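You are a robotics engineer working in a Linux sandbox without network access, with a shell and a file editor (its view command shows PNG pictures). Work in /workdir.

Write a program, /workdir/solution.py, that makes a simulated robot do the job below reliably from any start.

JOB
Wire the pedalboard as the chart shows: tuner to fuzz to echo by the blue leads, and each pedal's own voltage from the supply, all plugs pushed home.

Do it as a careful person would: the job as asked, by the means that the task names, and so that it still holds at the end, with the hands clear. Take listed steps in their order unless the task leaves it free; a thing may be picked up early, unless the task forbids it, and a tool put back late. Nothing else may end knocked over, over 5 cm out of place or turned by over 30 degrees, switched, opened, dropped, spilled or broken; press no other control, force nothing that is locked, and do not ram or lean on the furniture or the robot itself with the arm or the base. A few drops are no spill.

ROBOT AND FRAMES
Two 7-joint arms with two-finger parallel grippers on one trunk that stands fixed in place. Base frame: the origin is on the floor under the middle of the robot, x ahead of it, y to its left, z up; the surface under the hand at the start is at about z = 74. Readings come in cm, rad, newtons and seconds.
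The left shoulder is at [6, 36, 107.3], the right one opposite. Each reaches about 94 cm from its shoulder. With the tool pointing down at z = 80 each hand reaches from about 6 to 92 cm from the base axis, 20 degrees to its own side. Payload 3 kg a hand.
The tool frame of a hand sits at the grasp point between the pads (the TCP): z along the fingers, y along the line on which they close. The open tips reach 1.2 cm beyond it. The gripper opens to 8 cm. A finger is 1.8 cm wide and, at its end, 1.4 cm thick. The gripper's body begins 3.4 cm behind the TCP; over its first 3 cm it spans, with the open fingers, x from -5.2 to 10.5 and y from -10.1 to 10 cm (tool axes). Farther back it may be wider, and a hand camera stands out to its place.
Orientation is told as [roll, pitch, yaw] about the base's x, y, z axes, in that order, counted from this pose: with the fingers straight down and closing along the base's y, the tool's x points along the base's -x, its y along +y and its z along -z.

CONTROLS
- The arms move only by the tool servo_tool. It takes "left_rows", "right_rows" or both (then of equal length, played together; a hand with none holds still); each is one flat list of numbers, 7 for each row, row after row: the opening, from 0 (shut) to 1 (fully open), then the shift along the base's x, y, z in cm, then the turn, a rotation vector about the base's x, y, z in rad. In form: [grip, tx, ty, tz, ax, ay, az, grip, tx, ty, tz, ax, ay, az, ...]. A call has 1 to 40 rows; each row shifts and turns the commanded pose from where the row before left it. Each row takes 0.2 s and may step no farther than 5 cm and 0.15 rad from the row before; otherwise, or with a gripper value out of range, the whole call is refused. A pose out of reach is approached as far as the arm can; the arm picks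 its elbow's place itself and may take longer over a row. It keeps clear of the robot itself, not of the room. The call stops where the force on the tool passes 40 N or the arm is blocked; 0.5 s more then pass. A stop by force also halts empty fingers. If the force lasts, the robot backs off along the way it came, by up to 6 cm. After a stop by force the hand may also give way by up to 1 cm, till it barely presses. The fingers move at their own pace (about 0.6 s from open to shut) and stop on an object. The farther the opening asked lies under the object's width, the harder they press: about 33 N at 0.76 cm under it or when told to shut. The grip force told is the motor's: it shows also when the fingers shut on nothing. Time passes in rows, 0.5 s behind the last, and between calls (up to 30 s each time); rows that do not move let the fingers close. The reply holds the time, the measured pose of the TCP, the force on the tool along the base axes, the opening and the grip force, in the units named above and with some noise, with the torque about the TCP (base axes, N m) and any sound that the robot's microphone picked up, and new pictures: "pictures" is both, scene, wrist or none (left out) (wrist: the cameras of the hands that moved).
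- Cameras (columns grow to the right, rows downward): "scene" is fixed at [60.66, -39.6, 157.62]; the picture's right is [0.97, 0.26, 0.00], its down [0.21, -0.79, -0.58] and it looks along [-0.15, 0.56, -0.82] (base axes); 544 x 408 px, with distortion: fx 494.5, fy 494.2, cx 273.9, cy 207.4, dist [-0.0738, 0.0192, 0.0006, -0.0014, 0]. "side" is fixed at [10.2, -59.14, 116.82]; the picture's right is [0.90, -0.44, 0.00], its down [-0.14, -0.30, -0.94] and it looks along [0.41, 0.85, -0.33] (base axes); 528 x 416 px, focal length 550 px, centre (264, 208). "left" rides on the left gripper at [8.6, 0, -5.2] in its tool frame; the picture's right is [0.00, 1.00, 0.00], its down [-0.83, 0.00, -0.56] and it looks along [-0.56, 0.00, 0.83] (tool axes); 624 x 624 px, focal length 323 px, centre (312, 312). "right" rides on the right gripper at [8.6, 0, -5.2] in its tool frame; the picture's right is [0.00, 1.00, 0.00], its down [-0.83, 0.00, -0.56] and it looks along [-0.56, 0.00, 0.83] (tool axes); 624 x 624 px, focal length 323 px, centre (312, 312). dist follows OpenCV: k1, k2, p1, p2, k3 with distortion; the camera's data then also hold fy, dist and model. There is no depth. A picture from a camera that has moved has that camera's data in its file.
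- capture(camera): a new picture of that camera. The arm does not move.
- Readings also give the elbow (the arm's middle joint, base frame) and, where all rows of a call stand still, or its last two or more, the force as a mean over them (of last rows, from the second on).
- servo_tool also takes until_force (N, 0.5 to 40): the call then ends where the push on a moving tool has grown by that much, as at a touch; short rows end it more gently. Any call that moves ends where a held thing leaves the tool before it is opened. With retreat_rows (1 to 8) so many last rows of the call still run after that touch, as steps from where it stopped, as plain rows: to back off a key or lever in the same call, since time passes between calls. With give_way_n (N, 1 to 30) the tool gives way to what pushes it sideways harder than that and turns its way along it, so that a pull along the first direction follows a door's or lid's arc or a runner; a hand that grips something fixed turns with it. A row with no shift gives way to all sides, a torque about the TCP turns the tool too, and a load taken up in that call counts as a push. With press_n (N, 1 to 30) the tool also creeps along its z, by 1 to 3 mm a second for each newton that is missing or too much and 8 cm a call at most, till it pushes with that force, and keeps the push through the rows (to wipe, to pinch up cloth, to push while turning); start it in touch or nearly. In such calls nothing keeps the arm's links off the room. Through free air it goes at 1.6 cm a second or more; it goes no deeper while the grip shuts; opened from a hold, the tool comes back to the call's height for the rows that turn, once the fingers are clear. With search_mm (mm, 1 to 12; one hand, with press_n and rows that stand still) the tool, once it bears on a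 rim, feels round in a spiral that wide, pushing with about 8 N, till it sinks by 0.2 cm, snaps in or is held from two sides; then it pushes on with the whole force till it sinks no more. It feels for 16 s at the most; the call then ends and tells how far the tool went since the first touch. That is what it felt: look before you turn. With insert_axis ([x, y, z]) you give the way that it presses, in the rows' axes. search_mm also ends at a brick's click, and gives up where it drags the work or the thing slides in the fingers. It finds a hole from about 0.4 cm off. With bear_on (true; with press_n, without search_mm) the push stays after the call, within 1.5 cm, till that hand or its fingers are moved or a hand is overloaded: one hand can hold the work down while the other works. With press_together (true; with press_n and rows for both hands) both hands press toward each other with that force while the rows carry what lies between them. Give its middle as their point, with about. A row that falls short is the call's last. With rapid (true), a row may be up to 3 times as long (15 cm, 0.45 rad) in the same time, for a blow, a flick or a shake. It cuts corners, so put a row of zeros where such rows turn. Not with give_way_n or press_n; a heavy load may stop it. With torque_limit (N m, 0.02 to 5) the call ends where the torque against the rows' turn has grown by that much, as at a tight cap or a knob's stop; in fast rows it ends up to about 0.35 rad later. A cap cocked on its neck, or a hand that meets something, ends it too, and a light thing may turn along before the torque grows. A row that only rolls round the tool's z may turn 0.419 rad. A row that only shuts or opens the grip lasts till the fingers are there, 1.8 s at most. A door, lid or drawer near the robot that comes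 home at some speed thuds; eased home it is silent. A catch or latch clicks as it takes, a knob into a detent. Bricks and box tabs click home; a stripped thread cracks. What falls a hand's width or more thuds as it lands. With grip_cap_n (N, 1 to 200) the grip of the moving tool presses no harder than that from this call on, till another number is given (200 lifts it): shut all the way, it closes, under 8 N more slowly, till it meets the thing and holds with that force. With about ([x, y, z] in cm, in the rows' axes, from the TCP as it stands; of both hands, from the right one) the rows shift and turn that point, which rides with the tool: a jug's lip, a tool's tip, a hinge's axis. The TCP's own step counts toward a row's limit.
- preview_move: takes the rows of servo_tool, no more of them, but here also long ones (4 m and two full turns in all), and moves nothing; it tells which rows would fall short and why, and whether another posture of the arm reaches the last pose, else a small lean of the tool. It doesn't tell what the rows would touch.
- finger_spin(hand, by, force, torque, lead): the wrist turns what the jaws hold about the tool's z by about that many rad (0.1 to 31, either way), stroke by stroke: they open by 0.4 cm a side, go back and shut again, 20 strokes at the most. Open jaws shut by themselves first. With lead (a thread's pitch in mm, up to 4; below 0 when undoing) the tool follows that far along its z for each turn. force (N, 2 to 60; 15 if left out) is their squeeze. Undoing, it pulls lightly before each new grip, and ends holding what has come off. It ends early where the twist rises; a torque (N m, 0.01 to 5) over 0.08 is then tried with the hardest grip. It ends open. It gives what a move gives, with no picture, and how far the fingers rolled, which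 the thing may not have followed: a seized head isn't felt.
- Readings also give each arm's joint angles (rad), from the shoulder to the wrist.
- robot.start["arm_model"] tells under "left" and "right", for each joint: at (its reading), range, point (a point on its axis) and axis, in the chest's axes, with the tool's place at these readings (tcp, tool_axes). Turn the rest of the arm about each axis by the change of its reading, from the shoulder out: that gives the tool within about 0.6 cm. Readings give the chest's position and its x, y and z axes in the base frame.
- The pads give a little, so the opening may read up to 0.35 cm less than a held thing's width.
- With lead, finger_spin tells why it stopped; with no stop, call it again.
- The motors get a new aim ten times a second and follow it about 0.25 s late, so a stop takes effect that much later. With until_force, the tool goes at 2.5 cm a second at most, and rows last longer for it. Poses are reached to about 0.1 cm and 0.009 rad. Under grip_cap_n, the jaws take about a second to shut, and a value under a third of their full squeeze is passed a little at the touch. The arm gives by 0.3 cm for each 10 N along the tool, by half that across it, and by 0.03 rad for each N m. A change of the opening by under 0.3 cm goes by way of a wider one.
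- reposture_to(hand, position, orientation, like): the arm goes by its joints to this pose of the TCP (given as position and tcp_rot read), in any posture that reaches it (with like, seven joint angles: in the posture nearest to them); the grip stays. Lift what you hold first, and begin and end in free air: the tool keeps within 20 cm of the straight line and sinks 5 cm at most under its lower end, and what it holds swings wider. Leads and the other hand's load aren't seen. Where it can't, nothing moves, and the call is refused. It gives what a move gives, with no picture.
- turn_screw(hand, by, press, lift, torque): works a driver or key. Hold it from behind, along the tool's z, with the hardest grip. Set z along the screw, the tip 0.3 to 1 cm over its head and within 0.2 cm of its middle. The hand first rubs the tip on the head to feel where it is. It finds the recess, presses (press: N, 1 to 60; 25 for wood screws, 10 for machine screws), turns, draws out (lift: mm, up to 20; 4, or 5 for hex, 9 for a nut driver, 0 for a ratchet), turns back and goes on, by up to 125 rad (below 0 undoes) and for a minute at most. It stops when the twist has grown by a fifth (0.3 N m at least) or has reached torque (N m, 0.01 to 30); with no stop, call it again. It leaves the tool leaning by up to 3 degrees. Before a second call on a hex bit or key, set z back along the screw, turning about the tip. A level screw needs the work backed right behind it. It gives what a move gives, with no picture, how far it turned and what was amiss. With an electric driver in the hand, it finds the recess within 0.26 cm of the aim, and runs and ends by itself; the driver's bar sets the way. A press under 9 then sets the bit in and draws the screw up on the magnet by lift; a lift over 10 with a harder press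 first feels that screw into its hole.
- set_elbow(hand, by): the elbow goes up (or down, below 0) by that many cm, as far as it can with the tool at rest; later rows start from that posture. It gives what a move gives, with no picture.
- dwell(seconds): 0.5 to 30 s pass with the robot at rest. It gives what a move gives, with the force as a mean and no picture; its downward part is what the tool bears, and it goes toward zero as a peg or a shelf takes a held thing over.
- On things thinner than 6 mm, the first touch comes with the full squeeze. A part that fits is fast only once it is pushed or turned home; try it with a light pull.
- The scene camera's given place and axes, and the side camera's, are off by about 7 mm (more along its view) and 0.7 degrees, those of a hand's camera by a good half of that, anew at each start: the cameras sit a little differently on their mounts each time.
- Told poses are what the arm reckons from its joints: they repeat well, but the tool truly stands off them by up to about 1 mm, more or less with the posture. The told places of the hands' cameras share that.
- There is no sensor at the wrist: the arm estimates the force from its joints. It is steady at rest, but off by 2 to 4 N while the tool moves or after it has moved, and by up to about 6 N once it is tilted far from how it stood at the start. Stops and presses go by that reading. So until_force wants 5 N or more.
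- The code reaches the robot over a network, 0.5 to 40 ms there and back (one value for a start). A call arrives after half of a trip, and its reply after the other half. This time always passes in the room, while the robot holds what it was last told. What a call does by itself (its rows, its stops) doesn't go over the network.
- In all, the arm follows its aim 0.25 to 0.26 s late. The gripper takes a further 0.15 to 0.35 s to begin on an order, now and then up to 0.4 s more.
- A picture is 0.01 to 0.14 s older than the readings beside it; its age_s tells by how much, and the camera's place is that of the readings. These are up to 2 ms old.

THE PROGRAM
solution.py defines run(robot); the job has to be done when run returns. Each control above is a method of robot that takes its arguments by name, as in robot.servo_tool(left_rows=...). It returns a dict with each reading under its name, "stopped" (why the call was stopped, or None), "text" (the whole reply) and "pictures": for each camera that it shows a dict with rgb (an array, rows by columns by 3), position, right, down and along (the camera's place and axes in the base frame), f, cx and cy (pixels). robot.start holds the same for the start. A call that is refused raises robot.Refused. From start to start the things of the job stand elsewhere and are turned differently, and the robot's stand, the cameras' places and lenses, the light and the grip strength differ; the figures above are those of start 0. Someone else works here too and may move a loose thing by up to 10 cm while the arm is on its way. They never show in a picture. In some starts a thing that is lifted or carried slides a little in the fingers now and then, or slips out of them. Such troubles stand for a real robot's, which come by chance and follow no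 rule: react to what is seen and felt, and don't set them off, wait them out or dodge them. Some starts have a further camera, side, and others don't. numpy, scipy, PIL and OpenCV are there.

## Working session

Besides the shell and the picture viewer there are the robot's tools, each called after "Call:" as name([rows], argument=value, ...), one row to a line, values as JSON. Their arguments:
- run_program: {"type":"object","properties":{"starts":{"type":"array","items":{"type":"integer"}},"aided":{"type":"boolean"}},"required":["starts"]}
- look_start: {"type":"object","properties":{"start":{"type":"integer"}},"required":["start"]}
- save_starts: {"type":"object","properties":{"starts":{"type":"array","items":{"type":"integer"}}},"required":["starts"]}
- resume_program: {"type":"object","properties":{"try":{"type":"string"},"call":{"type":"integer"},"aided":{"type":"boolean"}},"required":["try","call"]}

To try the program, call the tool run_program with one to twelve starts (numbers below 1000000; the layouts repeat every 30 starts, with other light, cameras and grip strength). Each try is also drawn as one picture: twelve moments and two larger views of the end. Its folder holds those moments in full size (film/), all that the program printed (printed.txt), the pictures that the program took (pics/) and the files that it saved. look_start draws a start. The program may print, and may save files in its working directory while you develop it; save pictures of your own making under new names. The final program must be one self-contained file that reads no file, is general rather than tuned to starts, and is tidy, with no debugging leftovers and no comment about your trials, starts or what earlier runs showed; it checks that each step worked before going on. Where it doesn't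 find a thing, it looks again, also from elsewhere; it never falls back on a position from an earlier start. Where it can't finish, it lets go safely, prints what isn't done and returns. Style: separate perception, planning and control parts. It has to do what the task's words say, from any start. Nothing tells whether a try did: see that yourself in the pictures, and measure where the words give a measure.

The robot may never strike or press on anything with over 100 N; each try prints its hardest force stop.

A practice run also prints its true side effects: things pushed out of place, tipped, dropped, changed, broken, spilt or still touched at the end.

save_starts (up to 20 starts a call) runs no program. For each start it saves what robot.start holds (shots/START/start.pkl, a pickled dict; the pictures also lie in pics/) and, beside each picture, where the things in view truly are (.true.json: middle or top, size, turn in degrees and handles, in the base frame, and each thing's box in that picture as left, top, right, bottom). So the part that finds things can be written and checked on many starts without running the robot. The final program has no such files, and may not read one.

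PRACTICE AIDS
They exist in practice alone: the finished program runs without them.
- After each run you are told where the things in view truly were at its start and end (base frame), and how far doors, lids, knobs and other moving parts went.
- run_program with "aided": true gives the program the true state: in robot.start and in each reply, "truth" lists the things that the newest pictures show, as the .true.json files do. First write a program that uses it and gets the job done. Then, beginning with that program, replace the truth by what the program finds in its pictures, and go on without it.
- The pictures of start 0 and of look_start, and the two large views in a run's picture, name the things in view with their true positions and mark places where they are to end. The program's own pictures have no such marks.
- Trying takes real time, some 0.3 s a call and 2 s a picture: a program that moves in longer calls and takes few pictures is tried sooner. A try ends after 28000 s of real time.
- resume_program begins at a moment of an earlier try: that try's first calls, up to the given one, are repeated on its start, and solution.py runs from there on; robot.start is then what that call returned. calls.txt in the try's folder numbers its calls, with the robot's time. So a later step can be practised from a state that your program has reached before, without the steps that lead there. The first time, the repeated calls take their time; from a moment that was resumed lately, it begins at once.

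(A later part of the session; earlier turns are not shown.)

```bash
cd /workdir && cat src/h_job.py
```

```text
# ======================================================================================
# Control: the job
# ======================================================================================

Choice = namedtuple("Choice", "cost arm grasp move")


class Job:
    MOST_STEPS = 40
    SURVEYS = ((0.0, 12.0), (14.0, 14.0), (-14.0, 14.0))
    SETTLING = 4.0                # seconds till a hanging lead has caught up with the hand
    PROUD = 0.27                  # a plug that stands out so much farther than its neighbours is not home

    def __init__(self, robot):
        self.robot, self.readings, self.sounds = robot, dict(robot.start), set()
        self.left, self.right = (Arm(robot, side, self.readings, self.sounds) for side in ("left", "right"))
        self.arm = self.left
        self.board = self.room = None
        self.board_doubted = False
        self.filled = []          # sockets with a plug in them, the latest last
        self.unsure = {}          # of these, the ones whose plug may not be home, and by how much
        self.strangers = []       # the loose plugs that are of the kind of the lead in work, but not its own
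        self.memory = Memory()
        self.landing = None, 0.0  # the socket and the side of the latest landing
        self.undoing = None       # the wire that is being taken out again
        self.troubles = 0
        self.put_back = None      # where the plug in the hand may be laid down

    def run(self):
        for _ in range(self.MOST_STEPS):
            try:
                if self.next_step():
                    print("The pedalboard is wired.")
                    return
            except (Trouble, self.robot.Refused) as trouble:
                print("Trouble:", trouble)
                self.troubles += 1
                self.let_go()
        undone = [f"{left.name} to {right.name}" for left, right in self.open_wires()]
        undone += [f"pushing home the plug in {socket.name}" for socket in self.unsure]
        print("Not done:", ", ".join(undone) or "the last check that all plugs are home")

    def next_step(self):
        """Do the next piece of the work; returns whether the job is done."""
        begun = [wire for wire in self.open_wires() if set(wire) & set(self.filled)]
        if self.room is None:
            self.find_board()
        elif "pop" in self.sounds:
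            print("A plug was heard to come out.")
            self.sounds.clear()
            self.inspect()
        elif self.unsure:
            self.reseat(*self.unsure.popitem())
        elif begun:
            self.finish_wire(begun[0])
        elif self.open_wires():
            self.begin_wire()
        elif self.inspect():
            self.arm.park()
            return True
        return False

    def open_wires(self):
        return [wire for wire in CHART if not set(wire) <= set(self.filled)]

    # ---- Looking ----

    def use(self, arm):
        if arm is not self.arm:
            self.arm.park()
            self.arm = arm
        if not arm.calibrated:
            self.calibrate()

    def overlook(self, side, out):
        self.arm.asked_opening = FULL_OPENING
        self.arm.travel(Pose(self.board.point(side, out, TABLE + 27.0), self.board.yaw, -0.15))
        return self.arm.look()

    def find_board(self):
        """Find the board, at first roughly and then by its sockets, and map the table around it."""
        self.right.park()
        self.board = search_board([View(picture) for picture in self.robot.start["pictures"].values()])
        for x, y in ((45, 20), (55, 5), (60, 28), (45, -10)):
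            if self.board is None:
                self.left.travel(Pose(np.array([x, y, HANG_HEIGHT]), 0.0))
                scene = View(self.robot.capture(camera="scene")["pictures"]["scene"])
                self.board = search_board([self.left.look(), scene])
        if self.board is None:
            raise Trouble("the pedalboard is nowhere to be seen")
        views = [self.overlook(side, 12.0) for side in (12.0, 0.0, -12.0)]
        self.board = search_board(views) or self.board
        self.calibrate()
        self.room = Room([view.with_mount(self.left.mount) for view in views], self.board)

    def calibrate(self):
        """Look at the sockets from several sides, to learn how the hand's camera sits."""
        arm, board, views = self.arm, self.board, []
        stands = [(-13, 13, 15, 0.45, 0.25), (-3, 13, 14, -0.4, 0.25), (0, 8, 12, 0, 0),
                  (3, 13, 14, 0.4, 0.25), (13, 13, 15, -0.45, 0.25)]
        if arm is self.right:
            stands = [(-24, 13, 15, 0.5, 0.25), (-18, 9, 13, 0.0, 0.1), (-12, 13, 14, -0.3, 0.25),
                      (-12, 12, 13, 0.5, 0.25), (-6, 12, 14, 0.1, 0.25)]
        for side, out, height, turn, tilt in stands:
            pose = Pose(board.point(side, out, TABLE + height), board.yaw + turn, tilt)
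            if arm.reaches(pose):
                arm.travel(pose)
                views.append(arm.look())
        doubt = [1.0, 1.0, 0.05, 0.05] if arm is self.left else [0.1, 0.1, 0.05, 0.004]
        empty = [socket for socket in SOCKETS.values() if socket not in self.filled]
        board, mount, agreeing = fit_sockets(views, board, empty, arm.mount, doubt,
                                             [0.4, 0.4, 0.5, 0.008, 0.008, 0.008], 1.0)
        if len(agreeing) < 4:
            raise Trouble(f"the {arm.side} camera does not find the sockets")
        arm.mount, arm.calibrated = mount, True
        if arm is self.left:
            self.board = board

    def check_board(self, view):
        """Find the board anew if this overview shows it elsewhere; returns an overview to go by."""
        rough = search_board([view])
        if rough and (np.linalg.norm(rough.origin - self.board.origin) > 2.0 or abs(rough.yaw - self.board.yaw) > 0.08):
            print("The board has moved.")
            self.board = rough
        elif not self.board_doubted:
            return view
        self.board_doubted = False
        self.calibrate()
        return self.overlook(*self.SURVEYS[0])

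    def scene(self, view, around, margin, least=LIKELY_PLUG):
        ground = Ground(view, self.board, Grid.around(around.reshape(-1, 3), margin, 10))
        plugs = [plug for kind in (PATCH, POWER) for plug in find_plugs(ground, self.room, kind, least)]
        return Scene(self.board, self.room, ground, plugs, frozenset(self.filled))

    def surveys(self):
        """Scenes of the whole table, each from another stand."""
        self.use(self.left)
        for side, out in self.SURVEYS:
            view = self.check_board(self.overlook(side + 3.0 * np.sin(2.0 * self.troubles), out))
            yield self.scene(view, self.board.point([-38, 38], [[0], [30]], 0), 1.0)

    def loose_leads(self, scene):
        return [lead for kind in {wire[0].kind for wire in CHART if wire not in scene.wires}
                for lead in find_loose_leads(scene.ground, scene.plugs_of(kind))]

    def watch(self, socket):
        """A view of the plug in this socket from above."""
        poses = [watch_pose(self.board, socket)]
        self.use(self.left if self.left.reaches(*poses) else self.right)
        self.arm.asked_opening = FULL_OPENING
        self.arm.travel(*poses)
        return self.arm.look()

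    def inspect(self):
        """Look at every plug from close by; returns whether all are home."""
        sockets = sorted(self.filled, key=lambda socket: -socket.side)
        views = {socket: self.watch(socket) for socket in sockets}
        gaps = {socket: seat_gap([views[near] for near in sockets if abs(near.side - socket.side) < 6.0],
                                 self.board, socket) for socket in sockets}
        print("  seats", np.round([gaps[socket] for socket in sockets], 2))
        for socket, gap in gaps.items():
            around = sorted(sockets, key=lambda other: abs(other.side - socket.side))[1:4]
            if gap - min(np.median([gaps[other] for other in around] or 0.0), 0.3) > self.PROUD:
                self.unsure[socket] = gap
        return not self.unsure

    # ---- Choosing what to do next ----

    def choose(self, options, arms=None):
        """Of (cost, grasp, move) options the cheapest that an arm can do, as a Choice; or None."""
        price = cache(self.memory.price)
        ranked = sorted((Choice(cost + price(grasp) + 0.8 * (arm is self.right), arm, grasp, move)
                         for cost, grasp, move in options if price(grasp) < FAIR_GRASP + 1.5
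                         for arm in arms or (self.left, self.right)), key=lambda choice: choice.cost)
        failures = Counter()
        for choice in ranked:
            _, arm, grasp, move = choice
            if failures[arm, grasp] < 6 and failures[arm, move] < 6:
                poses = move.poses(self.board, grasp.pose)
                if not arm.reaches(*poses[:2]):
                    failures[arm, grasp] += 6
                elif arm.reaches(*poses):
                    return choice
                elif not any(arm.kinematics.too_far(pose) for pose in poses):
                    failures.update([(arm, grasp), (arm, move)])
        return None

    def best_sight(self):
        """The survey that shows most of the loose leads, and these leads."""
        sights = []
        for scene in self.surveys():
            leads = self.loose_leads(scene)
            sights.append((sum(len(lead.plugs) == 2 for lead in leads), scene, leads))
            if sights[-1][0] >= len(self.open_wires()):
                break
        return max(sights, key=lambda sight: sight[0])[1:]

    def decide(self, scene, leads):
        """The lead to go on with and how, or None for how if a wire has to make way for it.

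        A lead that cannot be taken well is dealt with first, as every further wire makes that harder.
        """
        outlook = Outlook(scene, leads, self.memory)
        choices = {lead: self.choose(outlook.moves(lead, desperate=False)) for lead in leads}
        stuck = [lead for lead in leads if not choices[lead] and len(lead.plugs) == 2 and not outlook.hemmed_in(lead)]
        if stuck or not any(choices.values()):
            for lead in stuck or leads:
                if choice := self.choose(outlook.moves(lead, desperate=True)):
                    return lead, choice
            if scene.wires and leads and sum(self.memory.undone.values()) < 4:
                return (stuck or leads)[0], None
        if not any(choices.values()):
            raise Trouble("no loose lead can be taken")
        return min(((lead, choice) for lead, choice in choices.items() if choice), key=lambda pair: pair[1].cost)

    def begin_wire(self):
        scene, leads = self.best_sight()
        lead, choice = self.decide(scene, leads)
        if choice is None:
            return self.unwire(wire_over(lead, scene, self.filled))
        self.strangers = [plug for other in leads if other is not lead and len(other.plugs) == 2
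                          for plug in other.plugs if plug.kind is lead.kind]
        return self.carry(scene, choice) if choice.move.plug else self.carry_by_cord(lead, choice)

    def finish_wire(self, wire):
        done, socket = sorted(wire, key=lambda socket: socket not in self.filled)
        last = sum(other[0].kind is socket.kind for other in self.open_wires()) == 1
        for scene in self.surveys():
            if wire is self.undoing:
                break
            lead = find_other_end(scene.ground, scene.plugs_of(socket.kind), seated_plug(self.board, done),
                                  None if last else self.strangers)
            if lead:
                move = Carry(lead.plugs[0], socket)
                if choice := self.choose((0.0, grasp, move) for grasp in plug_grasps(scene, move.plug)):
                    return self.carry(scene, choice)
                break
        self.memory.landings.append(self.landing)
        leads = [other for other in self.loose_leads(scene) if len(other.plugs) == 2]
        again = wire is not self.undoing and len(self.memory.failed_landings(done)) < 2
        outlook = Outlook(replace(scene, filled=scene.filled - {done}), leads, self.memory)
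        choice = self.choose(outlook.withdrawals(wire, done, again))
        if choice is None:
            raise Trouble(f"the other plug of the lead in {done.name} cannot be taken")
        return self.lay_again(done, choice)

    # ---- Handling ----

    def carry(self, scene, choice):
        """Look at a plug from close by, take it, and put it into its socket or lay it down elsewhere."""
        _, arm, grasp, move = choice
        goal = move.socket.name if move.socket else "a better place"
        print(f"Taking a {move.plug.kind.name} plug to {goal} with the {arm.side} hand.")
        poses = move.poses(self.board, grasp.pose)
        overhead = (poses[0].shifted(ahead * heading(grasp.pose.yaw)) for ahead in (5.0, 2.5, 0.0))
        overhead = next((pose for pose in overhead
                         if scene.clearance(pose, grasp.opening) > 0 and arm.reaches(pose, *poses)), poses[0])
        self.approach(arm, grasp, (overhead, *poses))

        scene = self.scene(arm.look(), move.plug.middle, 9.0, least=0.5)
        plug = next((plug for plug in scene.plugs if plug.same_as(move.plug)), None)
        move = replace(move, plug=plug)
        choice = plug and self.choose(((0.7 * abs(other.pose.yaw - grasp.pose.yaw), other, move)
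                                       for other in plug_grasps(scene, plug)), [arm])
        self.memory.mishaps.append((choice.grasp if choice else grasp).pose)
        if not choice:
            raise Trouble("there is no room for the fingers" if plug else "the plug is not where it was seen")
        arm.prepare(*move.poses(self.board, choice.grasp.pose))
        self.deliver(move, Hold.of(plug, self.take(choice.grasp)))
        self.memory.mishaps.pop()

    def carry_by_cord(self, lead, choice):
        _, arm, grasp, move = choice
        print(f"Taking a {lead.kind.name} cord to a better place with the {arm.side} hand.")
        self.approach(arm, grasp, move.poses(self.board, grasp.pose))
        self.memory.mishaps.append(grasp.pose)
        self.take(grasp)
        self.deliver(move, None)
        self.memory.mishaps.pop()

    def take_plugged(self, plug, shift):
        """Take a plug that sticks in a socket, with a hand that can then shift it; returns the hand's pose."""
        slide = Slide(shift)
        choice = self.choose((0.0, socket_grasp(plug, tilt), slide) for tilt in (0.0, 0.2))
        if choice is None:
            raise Trouble("a plug in its socket is out of reach")
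        self.approach(choice.arm, choice.grasp, slide.poses(self.board, choice.grasp.pose))
        return self.take(choice.grasp)

    def unwire(self, wire):
        """Draw out one plug of a finished wire; the lead is then laid aside by the other."""
        socket = max(wire, key=self.filled.index)
        print(f"Unplugging {socket.name} to make way for another lead.")
        self.memory.undone[wire] += 1
        self.take_plugged(seated_plug(self.board, socket), -6.0 * heading(self.board.yaw))
        self.draw_out(socket)
        self.undoing, self.put_back = wire, None
        self.open_and_rise()

    def lay_again(self, socket, choice):
        """Pull a lead's only plug out again and let the lead down anew."""
        _, arm, grasp, move = choice
        print(f"Laying the lead in {socket.name} again with the {arm.side} hand.")
        self.approach(arm, grasp, move.poses(self.board, grasp.pose))
        hold = Hold.of(move.plug, self.take(grasp))
        self.draw_out(socket)
        self.undoing = None
        self.deliver(move, hold)

    def reseat(self, socket, gap):
        """Push home a plug that stands out of its socket by about `gap`; if it does not snap, put it in anew."""
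        gap = seat_gap([self.watch(socket)], self.board, socket, gap)
        if gap == np.inf:
            self.filled.remove(socket)
            raise Trouble(f"the plug has come out of {socket.name}")
        print(f"Pushing the plug in {socket.name} home.")
        plug, shift = seated_plug(self.board, socket), gap * heading(self.board.yaw)
        plug = replace(plug, middle=plug.middle - shift)
        pose = self.take_plugged(plug, shift)
        if self.push(pose.shifted(shift), plug.kind, search=False):
            return self.release(socket)
        self.draw_out(socket)
        return self.plug_in(socket, Hold.of(plug, pose))

    def approach(self, arm, grasp, poses):
        self.use(arm)
        arm.asked_opening = grasp.opening
        arm.prepare(*poses)
        arm.move(poses[0])

    def take(self, grasp):
        """Go down on a thing and shut the fingers; returns the pose in which they hold it."""
        arm, height = self.arm, grasp.pose.position[2]
        arm.asked_opening = grasp.opening
        arm.move(grasp.pose.at_height(FREE_HEIGHT), grasp.pose.at_height(max(TABLE + 6.0, height + 2.5)))
        if arm.try_move(grasp.pose, speed=2.5, eased=True, until_force=8.0):
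            if arm.pose.position[2] > height + max(grasp.width / 2 - 0.1, 0.15):
                raise Trouble("something is in the way of the fingers")
            arm.try_move(arm.pose.shifted(0.08 * UP))
        arm.set_opening(0.0)
        opening = arm.opening
        if not grasp.width - 0.3 < opening < grasp.width + 0.12:
            arm.set_opening(grasp.opening)
            raise Trouble(f"the fingers shut to {opening:.2f} cm, not to {grasp.width:.2f} cm")
        pose = arm.pose
        self.put_back = pose if height < PEDAL_BOTTOM else None
        if grasp.retreat:
            arm.try_move(pose.shifted(0.2 * UP - grasp.retreat * heading(pose.yaw)), speed=2.5, until_force=8.0)
        return pose

    def draw_out(self, socket):
        arm = self.arm
        if arm.try_move(arm.pose.shifted(-(socket.kind.tip + 1.0) * heading(arm.pose.yaw)), speed=2.5, until_force=30.0):
            self.unsure[socket] = 0.5
            raise Trouble(f"the plug does not come out of {socket.name}")
        self.filled.remove(socket)
        self.sounds.clear()
        self.put_back = Landing(socket.side).laid(self.board, arm.pose.tilt)

    def deliver(self, move, hold):
        """Carry the held plug where it is to go. Near plugged leads, feel for a snag while lifting."""
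        arm, start = self.arm, self.arm.pose
        up, down = move.route(self.board, start)
        if len(self.open_wires()) == len(CHART):
            arm.move(*up, speed=12.0)
        elif arm.try_move(*up, speed=2.5, until_force=8.0):
            raise Trouble("the lead is caught or has slipped out")
        if move.landing is None:
            arm.move(*down, speed=12.0)
        else:
            self.put_back = move.landing.laid(self.board, start.tilt)
            self.landing = move.socket, move.landing.side
            arm.move(down[0], speed=14.0, turn_rate=0.6, eased=True)
            self.robot.dwell(seconds=self.SETTLING)
            arm.move(*down[1:], speed=10.0)
        if move.socket is None:
            self.memory.shuffles += 1
            self.put_down()
        else:
            self.plug_in(move.socket, hold)
            self.memory.shuffles *= move.landing is not None

    def sight(self, socket, hold):
        """Look over the held plug at its socket; returns how the plug is held and where the board truly is."""
        arm = self.arm
        for lower in (0.0, 0.9):
            arm.move(ready_pose(self.board, socket, hold.tilt).shifted(-lower * UP), speed=10.0)
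            view = View(arm.look().picture, arm.mount)
            hold, match = measure_hold(view, arm.pose, hold)
            print("  hold", np.round([*hold.middle, hold.tilt, match], 2)) if match < 0.3 or lower else 0
            if match < 0.25 or not -0.25 < hold.tilt < 0.5:
                raise Trouble("the plug does not sit well in the fingers")
            tip = arm.pose.position + arm.pose.axes @ hold.middle + socket.kind.tip * heading(self.board.yaw)
            hidden = view.cast(tip, self.board.origin[2] - 0.9)
            board, _, agreeing = fit_sockets([view], self.board, [socket], arm.mount,
                                             [0.2, 0.2, 0.2, 0.001], [0] * 6, 0.7)
            if agreeing and (lower or self.board.local(hidden)[1] > 1.0):
                return hold, board
        self.board_doubted = True
        raise Trouble(f"{socket.name} is not where it was")

    def plug_in(self, socket, hold):
        """Put the held plug into a socket. Only its snap tells that it is home."""
        arm, kind = self.arm, socket.kind
        for attempt in range(3):
            hold, board = self.sight(socket, hold)
            above, lined_up, home = way_in(board, socket, hold)
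            short = -finger_room(board, home)
            if short > 0.4 * (kind.tip - kind.seated):
                raise Trouble("the plug has slid too far back in the fingers")
            arm.move(above, lined_up, speed=8.0)
            snapped = self.push(home, kind, search=attempt > 0)
            gap = (home.position - arm.pose.position) @ heading(board.yaw)
            print("  push", snapped, round(gap, 2), round(short, 2))
            if snapped:
                return self.release(socket)
            if short > -0.2 and abs(gap - short) < 0.4:
                self.unsure[socket] = gap
                return self.release(socket)
            arm.move(lined_up, above, speed=5.0)
        raise Trouble(f"the plug does not go into {socket.name}")

    def push(self, home, kind, search):
        """Push the lined-up plug in, as far as the fingers allow; returns whether it snapped home.

        A plug that has gone in askew is set straight by a little lowering or raising of the hand.
        """
        arm, ahead = self.arm, heading(home.yaw)
        deepest = home.shifted(min(1.3, finger_room(self.board, home) + 0.5) * ahead)
        self.sounds.discard("snap")
        if search:
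            arm.send([[0.0] * 6] * 5, press_n=kind.push - 2, search_mm=4, insert_axis=ahead.tolist())
        else:
            arm.try_move(deepest, speed=1.5, until_force=kind.push)
        start = arm.pose
        for rise in (-0.3, 0.3):
            if "snap" not in self.sounds:
                eased = start.shifted(rise * UP - 0.25 * ahead)
                further = max((deepest.position - eased.position) @ ahead, 0.3)
                arm.try_move(eased, eased.shifted(further * ahead), speed=1.5, until_force=kind.push)
                print("  rock", rise, "snap" in self.sounds)
        return "snap" in self.sounds

    def release(self, socket):
        if socket not in self.filled:
            self.filled.append(socket)
        self.put_back = None
        self.open_and_rise()

    def put_down(self):
        arm, place = self.arm, self.put_back
        self.put_back = None
        arm.try_move(place.at_height(np.clip(arm.pose.position[2], TABLE + 7.0, FREE_HEIGHT)),
                     place.at_height(TABLE + 5.0), speed=10.0)
        arm.try_move(place.shifted(0.15 * UP), speed=2.5, eased=True, until_force=7.0)
        self.open_and_rise()

    def open_and_rise(self):
        """Let go and rise. If a plugged cord hangs on a finger, go down again and turn out of it."""
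        arm = self.arm
        if arm.asked_opening == 0.0:
            arm.set_opening(arm.opening + 0.9)
        low = arm.pose.at_height(FREE_HEIGHT)
        if arm.pose.position[2] < FREE_HEIGHT - 0.5:
            arm.move(low, speed=10.0)
        high = low.at_height(SHED_HEIGHT)
        if not self.filled or arm.pose.position[2] > SHED_HEIGHT - 0.5 or not arm.reaches(high):
            return
        arm.asked_opening = FULL_OPENING
        arm.prepare(high)
        for turn in (0.8, -0.8, 1.4, -1.4):
            if not arm.try_move(arm.pose.at_height(SHED_HEIGHT), speed=2.5, until_force=7.0):
                return
            print("A cord hangs on a finger.")
            self.board_doubted = True
            arm.try_move(low, replace(low, yaw=low.yaw + turn).shifted(3.0 * heading(self.board.yaw)), speed=8.0)
        raise Trouble("a cord does not come off the fingers")

    def let_go(self):
        """Lay down what the hand holds, and rise."""
        try:
            if self.put_back and self.arm.asked_opening == 0.0 and self.arm.opening > 0.2:
                self.put_down()
            self.open_and_rise()
        except (Trouble, self.robot.Refused) as trouble:
            print("Trouble while letting go:", trouble)


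def run(robot):
    Job(robot).run()
```

```bash
cd /workdir && cat src/g_arm.py src/c_table.py
```

```text
# ======================================================================================
# Control: one arm
# ======================================================================================

class Arm:
    """Moves one hand. Both arms share `readings`, the robot's newest reply, and the `sounds` heard lately."""
    ROW_TIME, MOST_ROWS = 0.2, 40

    def __init__(self, robot, side, readings, sounds):
        self.robot, self.side, self.readings, self.sounds = robot, side, readings, sounds
        self.kinematics = Kinematics(readings["arm_model"][side], np.array(readings["chest position"]),
                                     readings["chest axes"])
        self.asked_opening = FULL_OPENING
        self.mount, self.calibrated = np.zeros(6), False

    def read(self, name):
        return np.array(self.readings[f"{self.side}_{name}"], float)

    @property
    def pose(self):
        _, pitch, yaw = self.read("tcp_rot")
        return Pose(self.read("position"), yaw, -pitch)

    @property
    def opening(self):
        return float(self.read("opening"))

    def note(self, reply):
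        self.readings.update(reply)
        self.sounds.update(sound for sound in ("snap", "pop") if sound in str(reply.get("heard", "")))

    def look(self):
        self.note(self.robot.capture(camera=self.side))
        return View(self.readings["pictures"][self.side], self.mount, self.opening)

    def send(self, steps, **options):
        """Run rows of shift and turn; returns why they were stopped, or None."""
        rows = [float(value) for step in steps for value in (self.asked_opening / FULL_OPENING, *step)]
        self.note(self.robot.servo_tool(**{f"{self.side}_rows": rows}, **options))
        return self.readings["stopped"]

    def try_move(self, *poses, speed=22.0, turn_rate=0.7, eased=False, **options):
        """Go through these poses; returns why the arm was stopped, or None."""
        start, steps = self.pose, []
        position = start.position
        axes = Rotation.from_euler("xyz", self.read("tcp_rot")).as_matrix() * [-1, 1, -1]
        for end in poses:
            for pose in glide(start, end, speed * self.ROW_TIME, turn_rate * self.ROW_TIME, eased):
                steps.append([*(pose.position - position), *Rotation.from_matrix(pose.axes @ axes.T).as_rotvec()])
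                position, axes = pose.position, pose.axes
            start = end
        for first in range(0, len(steps), self.MOST_ROWS):
            if self.send(steps[first:first + self.MOST_ROWS], **options):
                break
        return self.readings["stopped"]

    def move(self, *poses, **options):
        stopped = self.try_move(*poses, **options)
        if stopped or np.linalg.norm(self.pose.position - poses[-1].position) > 1.0:
            raise Trouble(f"the {self.side} hand did not get there: {stopped or 'out of reach'}")

    def set_opening(self, opening):
        self.asked_opening = opening
        self.send([[0.0] * 6])

    def posture_for(self, poses):
        return self.kinematics.posture_for(self.read("joint angles"), self.pose, poses)

    def reaches(self, *poses):
        return self.posture_for(poses) is not None

    def prepare(self, *poses):
        """In free air, swing the elbow to where it suits all of these poses."""
        joints = self.posture_for(poses)
        if joints is None:
            raise Trouble(f"the {self.side} arm has no posture for this move")
        if abs(joints - self.read("joint angles")).max() > 0.01:
            self.note(self.robot.reposture_to(
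                hand=self.side, position=self.read("position").tolist(),
                orientation=self.read("tcp_rot").tolist(), like=joints.tolist()))

    def travel(self, pose, speed=22.0):
        self.prepare(pose)
        self.move(pose, speed=speed)

    def park(self):
        """Go up and aside, out of the other arm's way."""
        self.asked_opening = FULL_OPENING
        self.travel(Pose(np.array([42.0, 32.0 * self.kinematics.outward, TABLE + 37.0]), 0.0))
# ======================================================================================
# Perception: the table and the leads on it
# ======================================================================================

@dataclass(frozen=True, eq=False)
class Grid:
    """Cells over the table: rows along x, columns along y."""
    corner: np.ndarray
    shape: tuple
    per_cm: float

    @classmethod
    def around(cls, points, margin, per_cm):
        low, high = points.min(0)[:2] - margin, points.max(0)[:2] + margin
        return cls(low, tuple(np.int32((high - low) * per_cm)), per_cm)

    def places(self, z):
        flat = np.moveaxis(np.indices(self.shape), 0, -1) / self.per_cm + self.corner
        return np.dstack([flat, np.full(self.shape, z)])

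    def at(self, layer, points, outside=0):
        """The layer's values at these places."""
        row, column = (np.int32((points[..., k] - self.corner[k]) * self.per_cm + 0.5) for k in (0, 1))
        inside = (row >= 0) & (row < self.shape[0]) & (column >= 0) & (column < self.shape[1])
        return np.where(inside, layer[row * inside, column * inside], outside)

    def disc(self, radius):
        size = 2 * int(round(radius * self.per_cm)) + 1
        return cv2.getStructuringElement(cv2.MORPH_ELLIPSE, (size, size))

    def distance_to(self, mask):
        return cv2.distanceTransform(np.uint8(~mask), cv2.DIST_L2, 5) / self.per_cm


def tint(rgb):
    """Blue and green over red, as logarithms: alike in light and in shade."""
    logs = np.log(np.float32(rgb) + 4)
    return logs[..., [2, 1]] - logs[..., :1]


class Ground:
    """What one view shows at the level of the table, as layers from 0 to 1 on a grid."""
    LEVEL = TABLE + 0.6

    def __init__(self, view, board, grid):
        self.view, self.grid, self.places = view, grid, grid.places(self.LEVEL)
        side, out = board.local(self.places)
        self.seen = view.shows(self.places) & ((out > 0.8) | (abs(side) > BOARD_HALF_WIDTH + 0.8))
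        rgb = view.sample(view.rgb, self.places)
        middle = self.seen & (abs(side) < 30) & (out > 3) & (out < 17)
        wood = np.median(rgb[middle if middle.any() else self.seen], 0)
        rgb[~self.seen] = wood
        backdrop = cv2.medianBlur(rgb, 2 * int(2.2 * grid.per_cm) + 1)
        off_colour = (tint(backdrop) - tint(wood)) / [0.2, 0.08]
        self.wooden = (self.seen & (np.hypot(off_colour[..., 0], off_colour[..., 1]) < 1)
                       & (backdrop[..., 0] > 0.42 * wood[0]))

        rgb = cv2.GaussianBlur(np.float32(rgb), (0, 0), 0.7)
        level = np.float32(backdrop[..., 1]) + 4
        self.blue = np.clip((rgb[..., 2] - rgb[..., 0]) / level / 0.4, 0, 1)
        self.black = np.clip((0.8 - rgb.max(-1) / (backdrop.max(-1) + 1.0)) / 0.45, 0, 1) * (1 - self.blue)
        self.grey = np.clip((tint(rgb) - tint(backdrop))[..., 0] / 0.22, 0, 1) * (1 - self.blue)
        self.solid = np.maximum.reduce([self.blue, self.grey, np.clip(2 * self.black - 0.8, 0, 1)])

    def cord(self, kind):
        return self.blue if kind is PATCH else self.black


class Room:
    """The table's front and left edge, and the other things that stand on it."""

    def __init__(self, views, board):
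        self.grid = Grid.around(board.point([-48, 48, -48, 48], [-14, -14, 40, 40], 0), 0, 4)
        grounds = [Ground(view, board, self.grid) for view in views]
        seen, wooden = (np.any([getattr(ground, name) for ground in grounds], 0) for name in ("seen", "wooden"))
        places = self.grid.places(TABLE)
        x, y = places[:, 0, 0], places[0, :, 1]
        side, out = board.local(places)
        share = np.where(seen, wooden - 0.5, 0.0)
        self.front = x[np.cumsum((share * (abs(side) < 20) * (out > 2)).sum(1)).argmin()]
        self.left = y[np.cumsum((share * (side > 0) * (out > 2))[x > self.front].sum(0)).argmax()]
        other = ~wooden & (self.to_edge(places) > 1.0) & (abs(side) > BOARD_HALF_WIDTH + np.where(out > 3, -3, 3))
        other &= seen | (side < 0)
        other = cv2.morphologyEx(np.uint8(other), cv2.MORPH_OPEN, self.grid.disc(1.5))
        self.tall = cv2.morphologyEx(other, cv2.MORPH_CLOSE, self.grid.disc(4.0)) > 0
        self.tall_distance = self.grid.distance_to(self.tall)

    def to_edge(self, points):
        return np.minimum(points[..., 0] - self.front, self.left - points[..., 1])

    def to_tall(self, points):
        return self.grid.at(self.tall_distance, points)


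@dataclass(frozen=True, eq=False)
class Plug:
    """A plug that lies level."""
    kind: Kind
    middle: np.ndarray
    yaw: float
    quality: float = 1.0

    def point(self, along):
        return self.middle + np.asarray(along)[..., None] * heading(self.yaw)

    def gap(self, points):
        """How far these places lie outside the plug, as seen from above."""
        kind, offset = self.kind, points - self.middle
        along, across = offset @ heading(self.yaw), abs(offset @ heading(self.yaw + np.pi / 2))
        return np.minimum(np.maximum.reduce([across - kind.radius, kind.body[0] - along, along - kind.body[1]]),
                          np.maximum.reduce([across - kind.shaft_radius, kind.boot - along, along - kind.tip]))

    def overlaps(self, other):
        return self.gap(other.middle) < 0.3

    def same_as(self, other, within=1.5):
        return (self.kind is other.kind and np.linalg.norm((self.middle - other.middle)[:2]) < within
                and abs(wrap(self.yaw - other.yaw)) < 0.5)


def strip(start, end, offsets):
    return np.array(list(product(np.arange(start, end + 0.01, 0.2), offsets)))


# How a plug looks from above: a layer, its weight, and the places (along, across) to average it over.
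LOOKS = {
    PATCH: [("blue", 0.2, strip(-4.9, -3.7, [0])), ("blue", 0.3, strip(-3.35, -2.95, [-0.3, 0, 0.3])),
            ("grey", 0.3, strip(-2.4, 0.4, [-0.55, 0, 0.55])), ("grey", 0.2, strip(1.0, 3.4, [-0.15, 0.15])),
            ("blue", -0.3, strip(-2.5, -1.7, [-0.3, 0.3])), ("solid", -0.3, strip(-2.4, 0.4, [-1.05, 1.05])),
            ("solid", -0.3, strip(1.3, 3.5, [-0.7, 0.7]))],
    POWER: [("black", 0.2, strip(-3.6, -1.4, [0])), ("black", 0.45, strip(-1.1, 1.1, [-0.38, 0, 0.38])),
            ("grey", 0.25, strip(-1.1, 1.1, [-0.4, 0.4])), ("grey", 0.1, strip(1.5, 1.9, [0])),
            ("black", -0.3, strip(-1.1, 1.1, [-0.9, 0.9])), ("black", -0.3, strip(-3.5, -2.3, [-0.55, 0.55])),
            ("black", -0.45, strip(1.8, 3.2, [-0.3, 0, 0.3]))],
}
LIKELY_PLUG, CLEAR_PLUG = 0.58, 0.72
MOST_FLAWS = 12.0
CORD_STEP = 0.6


def plug_quality(ground, kind, middles, yaws):
    """How well plugs at these middles (n, 2) and yaws (n) match the picture."""
    ahead = np.stack([np.cos(yaws), np.sin(yaws)], -1)[:, None]
    left = ahead[..., ::-1] * [-1, 1]
    return sum(weight * ground.grid.at(getattr(ground, layer), middles[:, None] + places[:, :1] * ahead
                                       + places[:, 1:] * left).mean(-1)
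               for layer, weight, places in LOOKS[kind])


def refine_plug(ground, kind, middle, yaw):
    near = np.r_[middle[:2], yaw] + list(product(*[np.arange(-0.3, 0.31, 0.1)] * 2, np.arange(-0.1, 0.11, 0.025)))
    quality = plug_quality(ground, kind, near[:, :2], near[:, 2])
    x, y, yaw = near[quality > quality.max() - 0.02].mean(0)
    return Plug(kind, np.array([x, y, TABLE + kind.radius]), wrap(yaw), quality.max())


def find_plugs(ground, room, kind, least):
    """What looks like a plug of this kind on the table, the clearest first; both ways round where in doubt."""
    anchor = -3.15 if kind is PATCH else 0.0
    thick = cv2.blur(ground.cord(kind), (7, 7)) > 0.72
    seeds = ground.places[::2, ::2, :2][thick[::2, ::2]]
    seeds = seeds[(room.to_edge(seeds) > -1.0) & (room.to_tall(seeds) > 0.5)]
    yaws = np.tile(np.radians(np.arange(0, 360, 10)), len(seeds))
    anchors = np.repeat(seeds, 36, 0)
    middles = anchors - anchor * np.c_[np.cos(yaws), np.sin(yaws)]
    quality = plug_quality(ground, kind, middles, yaws)
    found = []
    while len(quality) and quality.max() > least - 0.12:
        best = quality.argmax()
        found.append(refine_plug(ground, kind, middles[best], yaws[best]))
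        quality[(found[-1].gap(np.c_[anchors, 0 * yaws]) < 0.3) | (np.hypot(*(anchors - anchors[best]).T) < 0.3)] = -1
    found.sort(key=lambda plug: -plug.quality)
    plugs = []
    for k, plug in enumerate(found[:8]):
        if plug.quality > least and not any(better.overlaps(plug) for better in found[:k]):
            flipped = refine_plug(ground, kind, plug.middle, plug.yaw + np.pi)
            plugs += [plug, flipped] if kind is POWER and flipped.quality > plug.quality - 0.16 else [plug]
    return plugs


def follow_cord(ground, plug, ends):
    """Follow the cord from a plug, to each of the plugs `ends`.

    Returns for each of them, and last for an open end, the best way's flaws and its places.
    """
    step, turns, width = CORD_STEP, np.linspace(-0.39, 0.39, 13), 250
    along_cord = cv2.GaussianBlur(ground.cord(plug.kind), (0, 0), 0.08 * ground.grid.per_cm)
    support = np.maximum.reduce([np.minimum(1.15 * along_cord, 1), 0.65 * ground.blue, 0.45 * ~ground.seen])
    ways = plug.point([[plug.kind.boot]])[..., :2]
    angles, bends, flaws = np.array([plug.yaw + np.pi]), np.zeros(1), np.zeros(1)
    found = [(np.inf, None)] * (len(ends) + 1)
    for length in np.arange(step, CORD_LENGTH + 5, step):
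        parent, turn = np.repeat(np.arange(len(ways)), len(turns)), np.tile(turns, len(ways))
        angles = angles[parent] + turn
        heads = ways[parent, -1] + step * np.c_[np.cos(angles), np.sin(angles)]
        flaws = (flaws[parent] + step * (1 - ground.grid.at(support, heads, 0.45))
                 + 2.0 * (turn - bends[parent]) ** 2 + 0.7 * turn ** 2)
        order = flaws.argsort()
        cells = np.int64(np.c_[heads[order] / 0.2, angles[order] / 0.15]) @ [1 << 32, 1 << 16, 1]
        keep = order[np.sort(np.unique(cells, return_index=True)[1])[:width]]
        ways = np.concatenate([ways[parent[keep]], heads[keep, None]], 1)
        angles, bends, flaws = angles[keep], turn[keep], flaws[keep]
        if length < CORD_LENGTH:
            found[-1] = (flaws[0], ways[0])
        for k, end in enumerate(ends):
            total = (flaws + 2 * np.hypot(*(ways[:, -1] - end.point(end.kind.boot)[:2]).T)
                     + 4 * (1 - np.cos(angles - end.yaw)) + max(abs(length - CORD_LENGTH) - 2, 0))
            found[k] = min(found[k], (total.min(), ways[total.argmin()]), key=lambda way: way[0])
    return found


@dataclass(frozen=True, eq=False)
class Lead:
    """A lead as seen: its loose plugs, and its cord from the first of them on."""
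    plugs: tuple
    cord: np.ndarray

    @property
    def kind(self):
        return self.plugs[0].kind

    @cached_property
    def turning(self):
        """How far the cord turns to the left; zero where it is not all seen, or may be misread where it crosses itself."""
        steps, third = np.diff(self.cord, axis=0), len(self.cord) // 3
        turning = wrap(np.diff(np.arctan2(steps[:, 1], steps[:, 0]))).sum()
        apart = np.linalg.norm(self.cord[:third, None] - self.cord[-third:], axis=-1).min()
        return turning * (len(self.plugs) == 2 and apart > 1.0 and 1.5 < abs(turning) < 4.5)

    def bend(self, plug):
        """1 if the cord bends round to the left of this plug, -1 if to the right, 0 if that is unsure."""
        return int(np.sign(self.turning)) * (-1 if plug is self.plugs[0] else 1)

    @cached_property
    def apex(self):
        """The middle of the cord's bend, facing the plugs."""
        place = self.cord[len(self.cord) // 2]
        x, y = np.mean([plug.middle[:2] for plug in self.plugs], 0) - place
        return Pose(np.r_[place, TABLE], np.arctan2(y, x))

    @cached_property
    def spine(self):
        """Places close together along its middle line."""
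        plugs = [plug.point(np.arange(self.kind.boot, self.kind.body[1], 0.15))[:, :2] for plug in self.plugs]
        return np.concatenate([*np.linspace(self.cord[:-1], self.cord[1:], 4, endpoint=False), *plugs, self.cord[-1:]])

    @cached_property
    def tree(self):
        return cKDTree(self.spine)

    def gap(self, points):
        """How far these places lie outside the lead, as seen from above."""
        points = np.insert(points[..., :2], 2, 0.0, axis=-1)
        return np.minimum.reduce([self.tree.query(points[..., :2])[0] - self.kind.cord_radius,
                                  *(plug.gap(points) for plug in self.plugs)])


def seated_plug(board, socket):
    """A plug that is home in this socket."""
    return Plug(socket.kind, board.point(socket.side, socket.kind.seated, board.origin[2]), board.yaw)


def find_loose_leads(ground, plugs):
    """Pair plugs of one kind by their cords. A plug without a partner stands for a lead if it or its cord is clear."""
    ways = {plug: follow_cord(ground, plug, plugs) for plug in plugs}
    links = sorted(((ways[first][k], first, second) for first in plugs for k, second in enumerate(plugs)
                    if not first.overlaps(second)),
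                   key=lambda link: link[0][0] - 10 * (link[1].quality + link[2].quality))
    leads, left = [], list(plugs)
    for (flaws, cord), first, second in links:
        lenience = 2.0 if min(first.quality, second.quality) > CLEAR_PLUG + 0.08 else 1.0
        if flaws < lenience * MOST_FLAWS and first in left and second in left:
            leads.append(Lead((first, second), cord))
            left = [plug for plug in left if not (first.overlaps(plug) or second.overlaps(plug))]
    halves = []
    for plug in left:
        flaws, cord = ways[plug][-1]
        known = any(np.median(lead.gap(cord)) < 0.3 or lead.plugs[0].overlaps(plug) for lead in leads + halves)
        if not known and (plug.quality > CLEAR_PLUG or flaws < MOST_FLAWS / 2):
            halves.append(Lead((plug,), cord))
    if len(leads) == 1 and len(halves) == 2 and halves[0].plugs[0].same_as(halves[1].plugs[0], within=7.0):
        first, second = halves
        return leads + [Lead(first.plugs + second.plugs, np.r_[first.cord[:23], second.cord[22::-1]])]
    return leads + halves


def find_other_end(ground, plugs, seated, strangers):
    """The lead that hangs on the plug `seated`, or None if its loose plug is not among `plugs`.

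    `strangers` are the plugs of the other loose lead of this kind as last seen; None if there is no such lead.
    """
    kind = seated.kind
    boot = ground.view.cast(seated.point(kind.boot), ground.LEVEL)
    anchor = replace(seated, middle=boot - kind.boot * heading(seated.yaw))
    ways = {plug: follow_cord(ground, plug, plugs + [anchor]) for plug in plugs}

    def doubt(own):
        rest = [ways[first][k][0] for first in plugs for k, second in enumerate(plugs)
                if not first.overlaps(second) and not (own and (own.overlaps(first) or own.overlaps(second)))]
        other_lead = 0.0 if strangers is None else min(rest + [MOST_FLAWS])
        if own is None:
            return other_lead + MOST_FLAWS + (3.0 if strangers is None else -3.0)
        nearest = min([np.linalg.norm(own.middle - plug.middle) for plug in strangers or []], default=np.inf)
        return (other_lead + min(ways[own][-2][0], MOST_FLAWS) + np.interp(nearest, [1.0, 4.0], [8.0, 0.0])
                + 25 * max(CLEAR_PLUG - own.quality, 0) - own.quality - 5.0 * (other_lead < MOST_FLAWS / 2 and strangers is not None))

    plug = min([*plugs, None], key=doubt)
    return plug and Lead((plug,), ways[plug][-2][1])


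def lies_under(ground, lead, other):
    """Whether `other`, a lead of the other colour, lies on `lead` somewhere."""
    blue, black = (lead, other) if lead.kind is PATCH else (other, lead)
    crossing = black.spine[blue.gap(black.spine) < -0.1]
    hidden = ground.grid.at(cv2.dilate(ground.black, np.ones((3, 3))), crossing) < 0.5
    return len(crossing) > 1 and (hidden.mean() > 0.15 if lead is black else hidden.mean() < 0.3)
```

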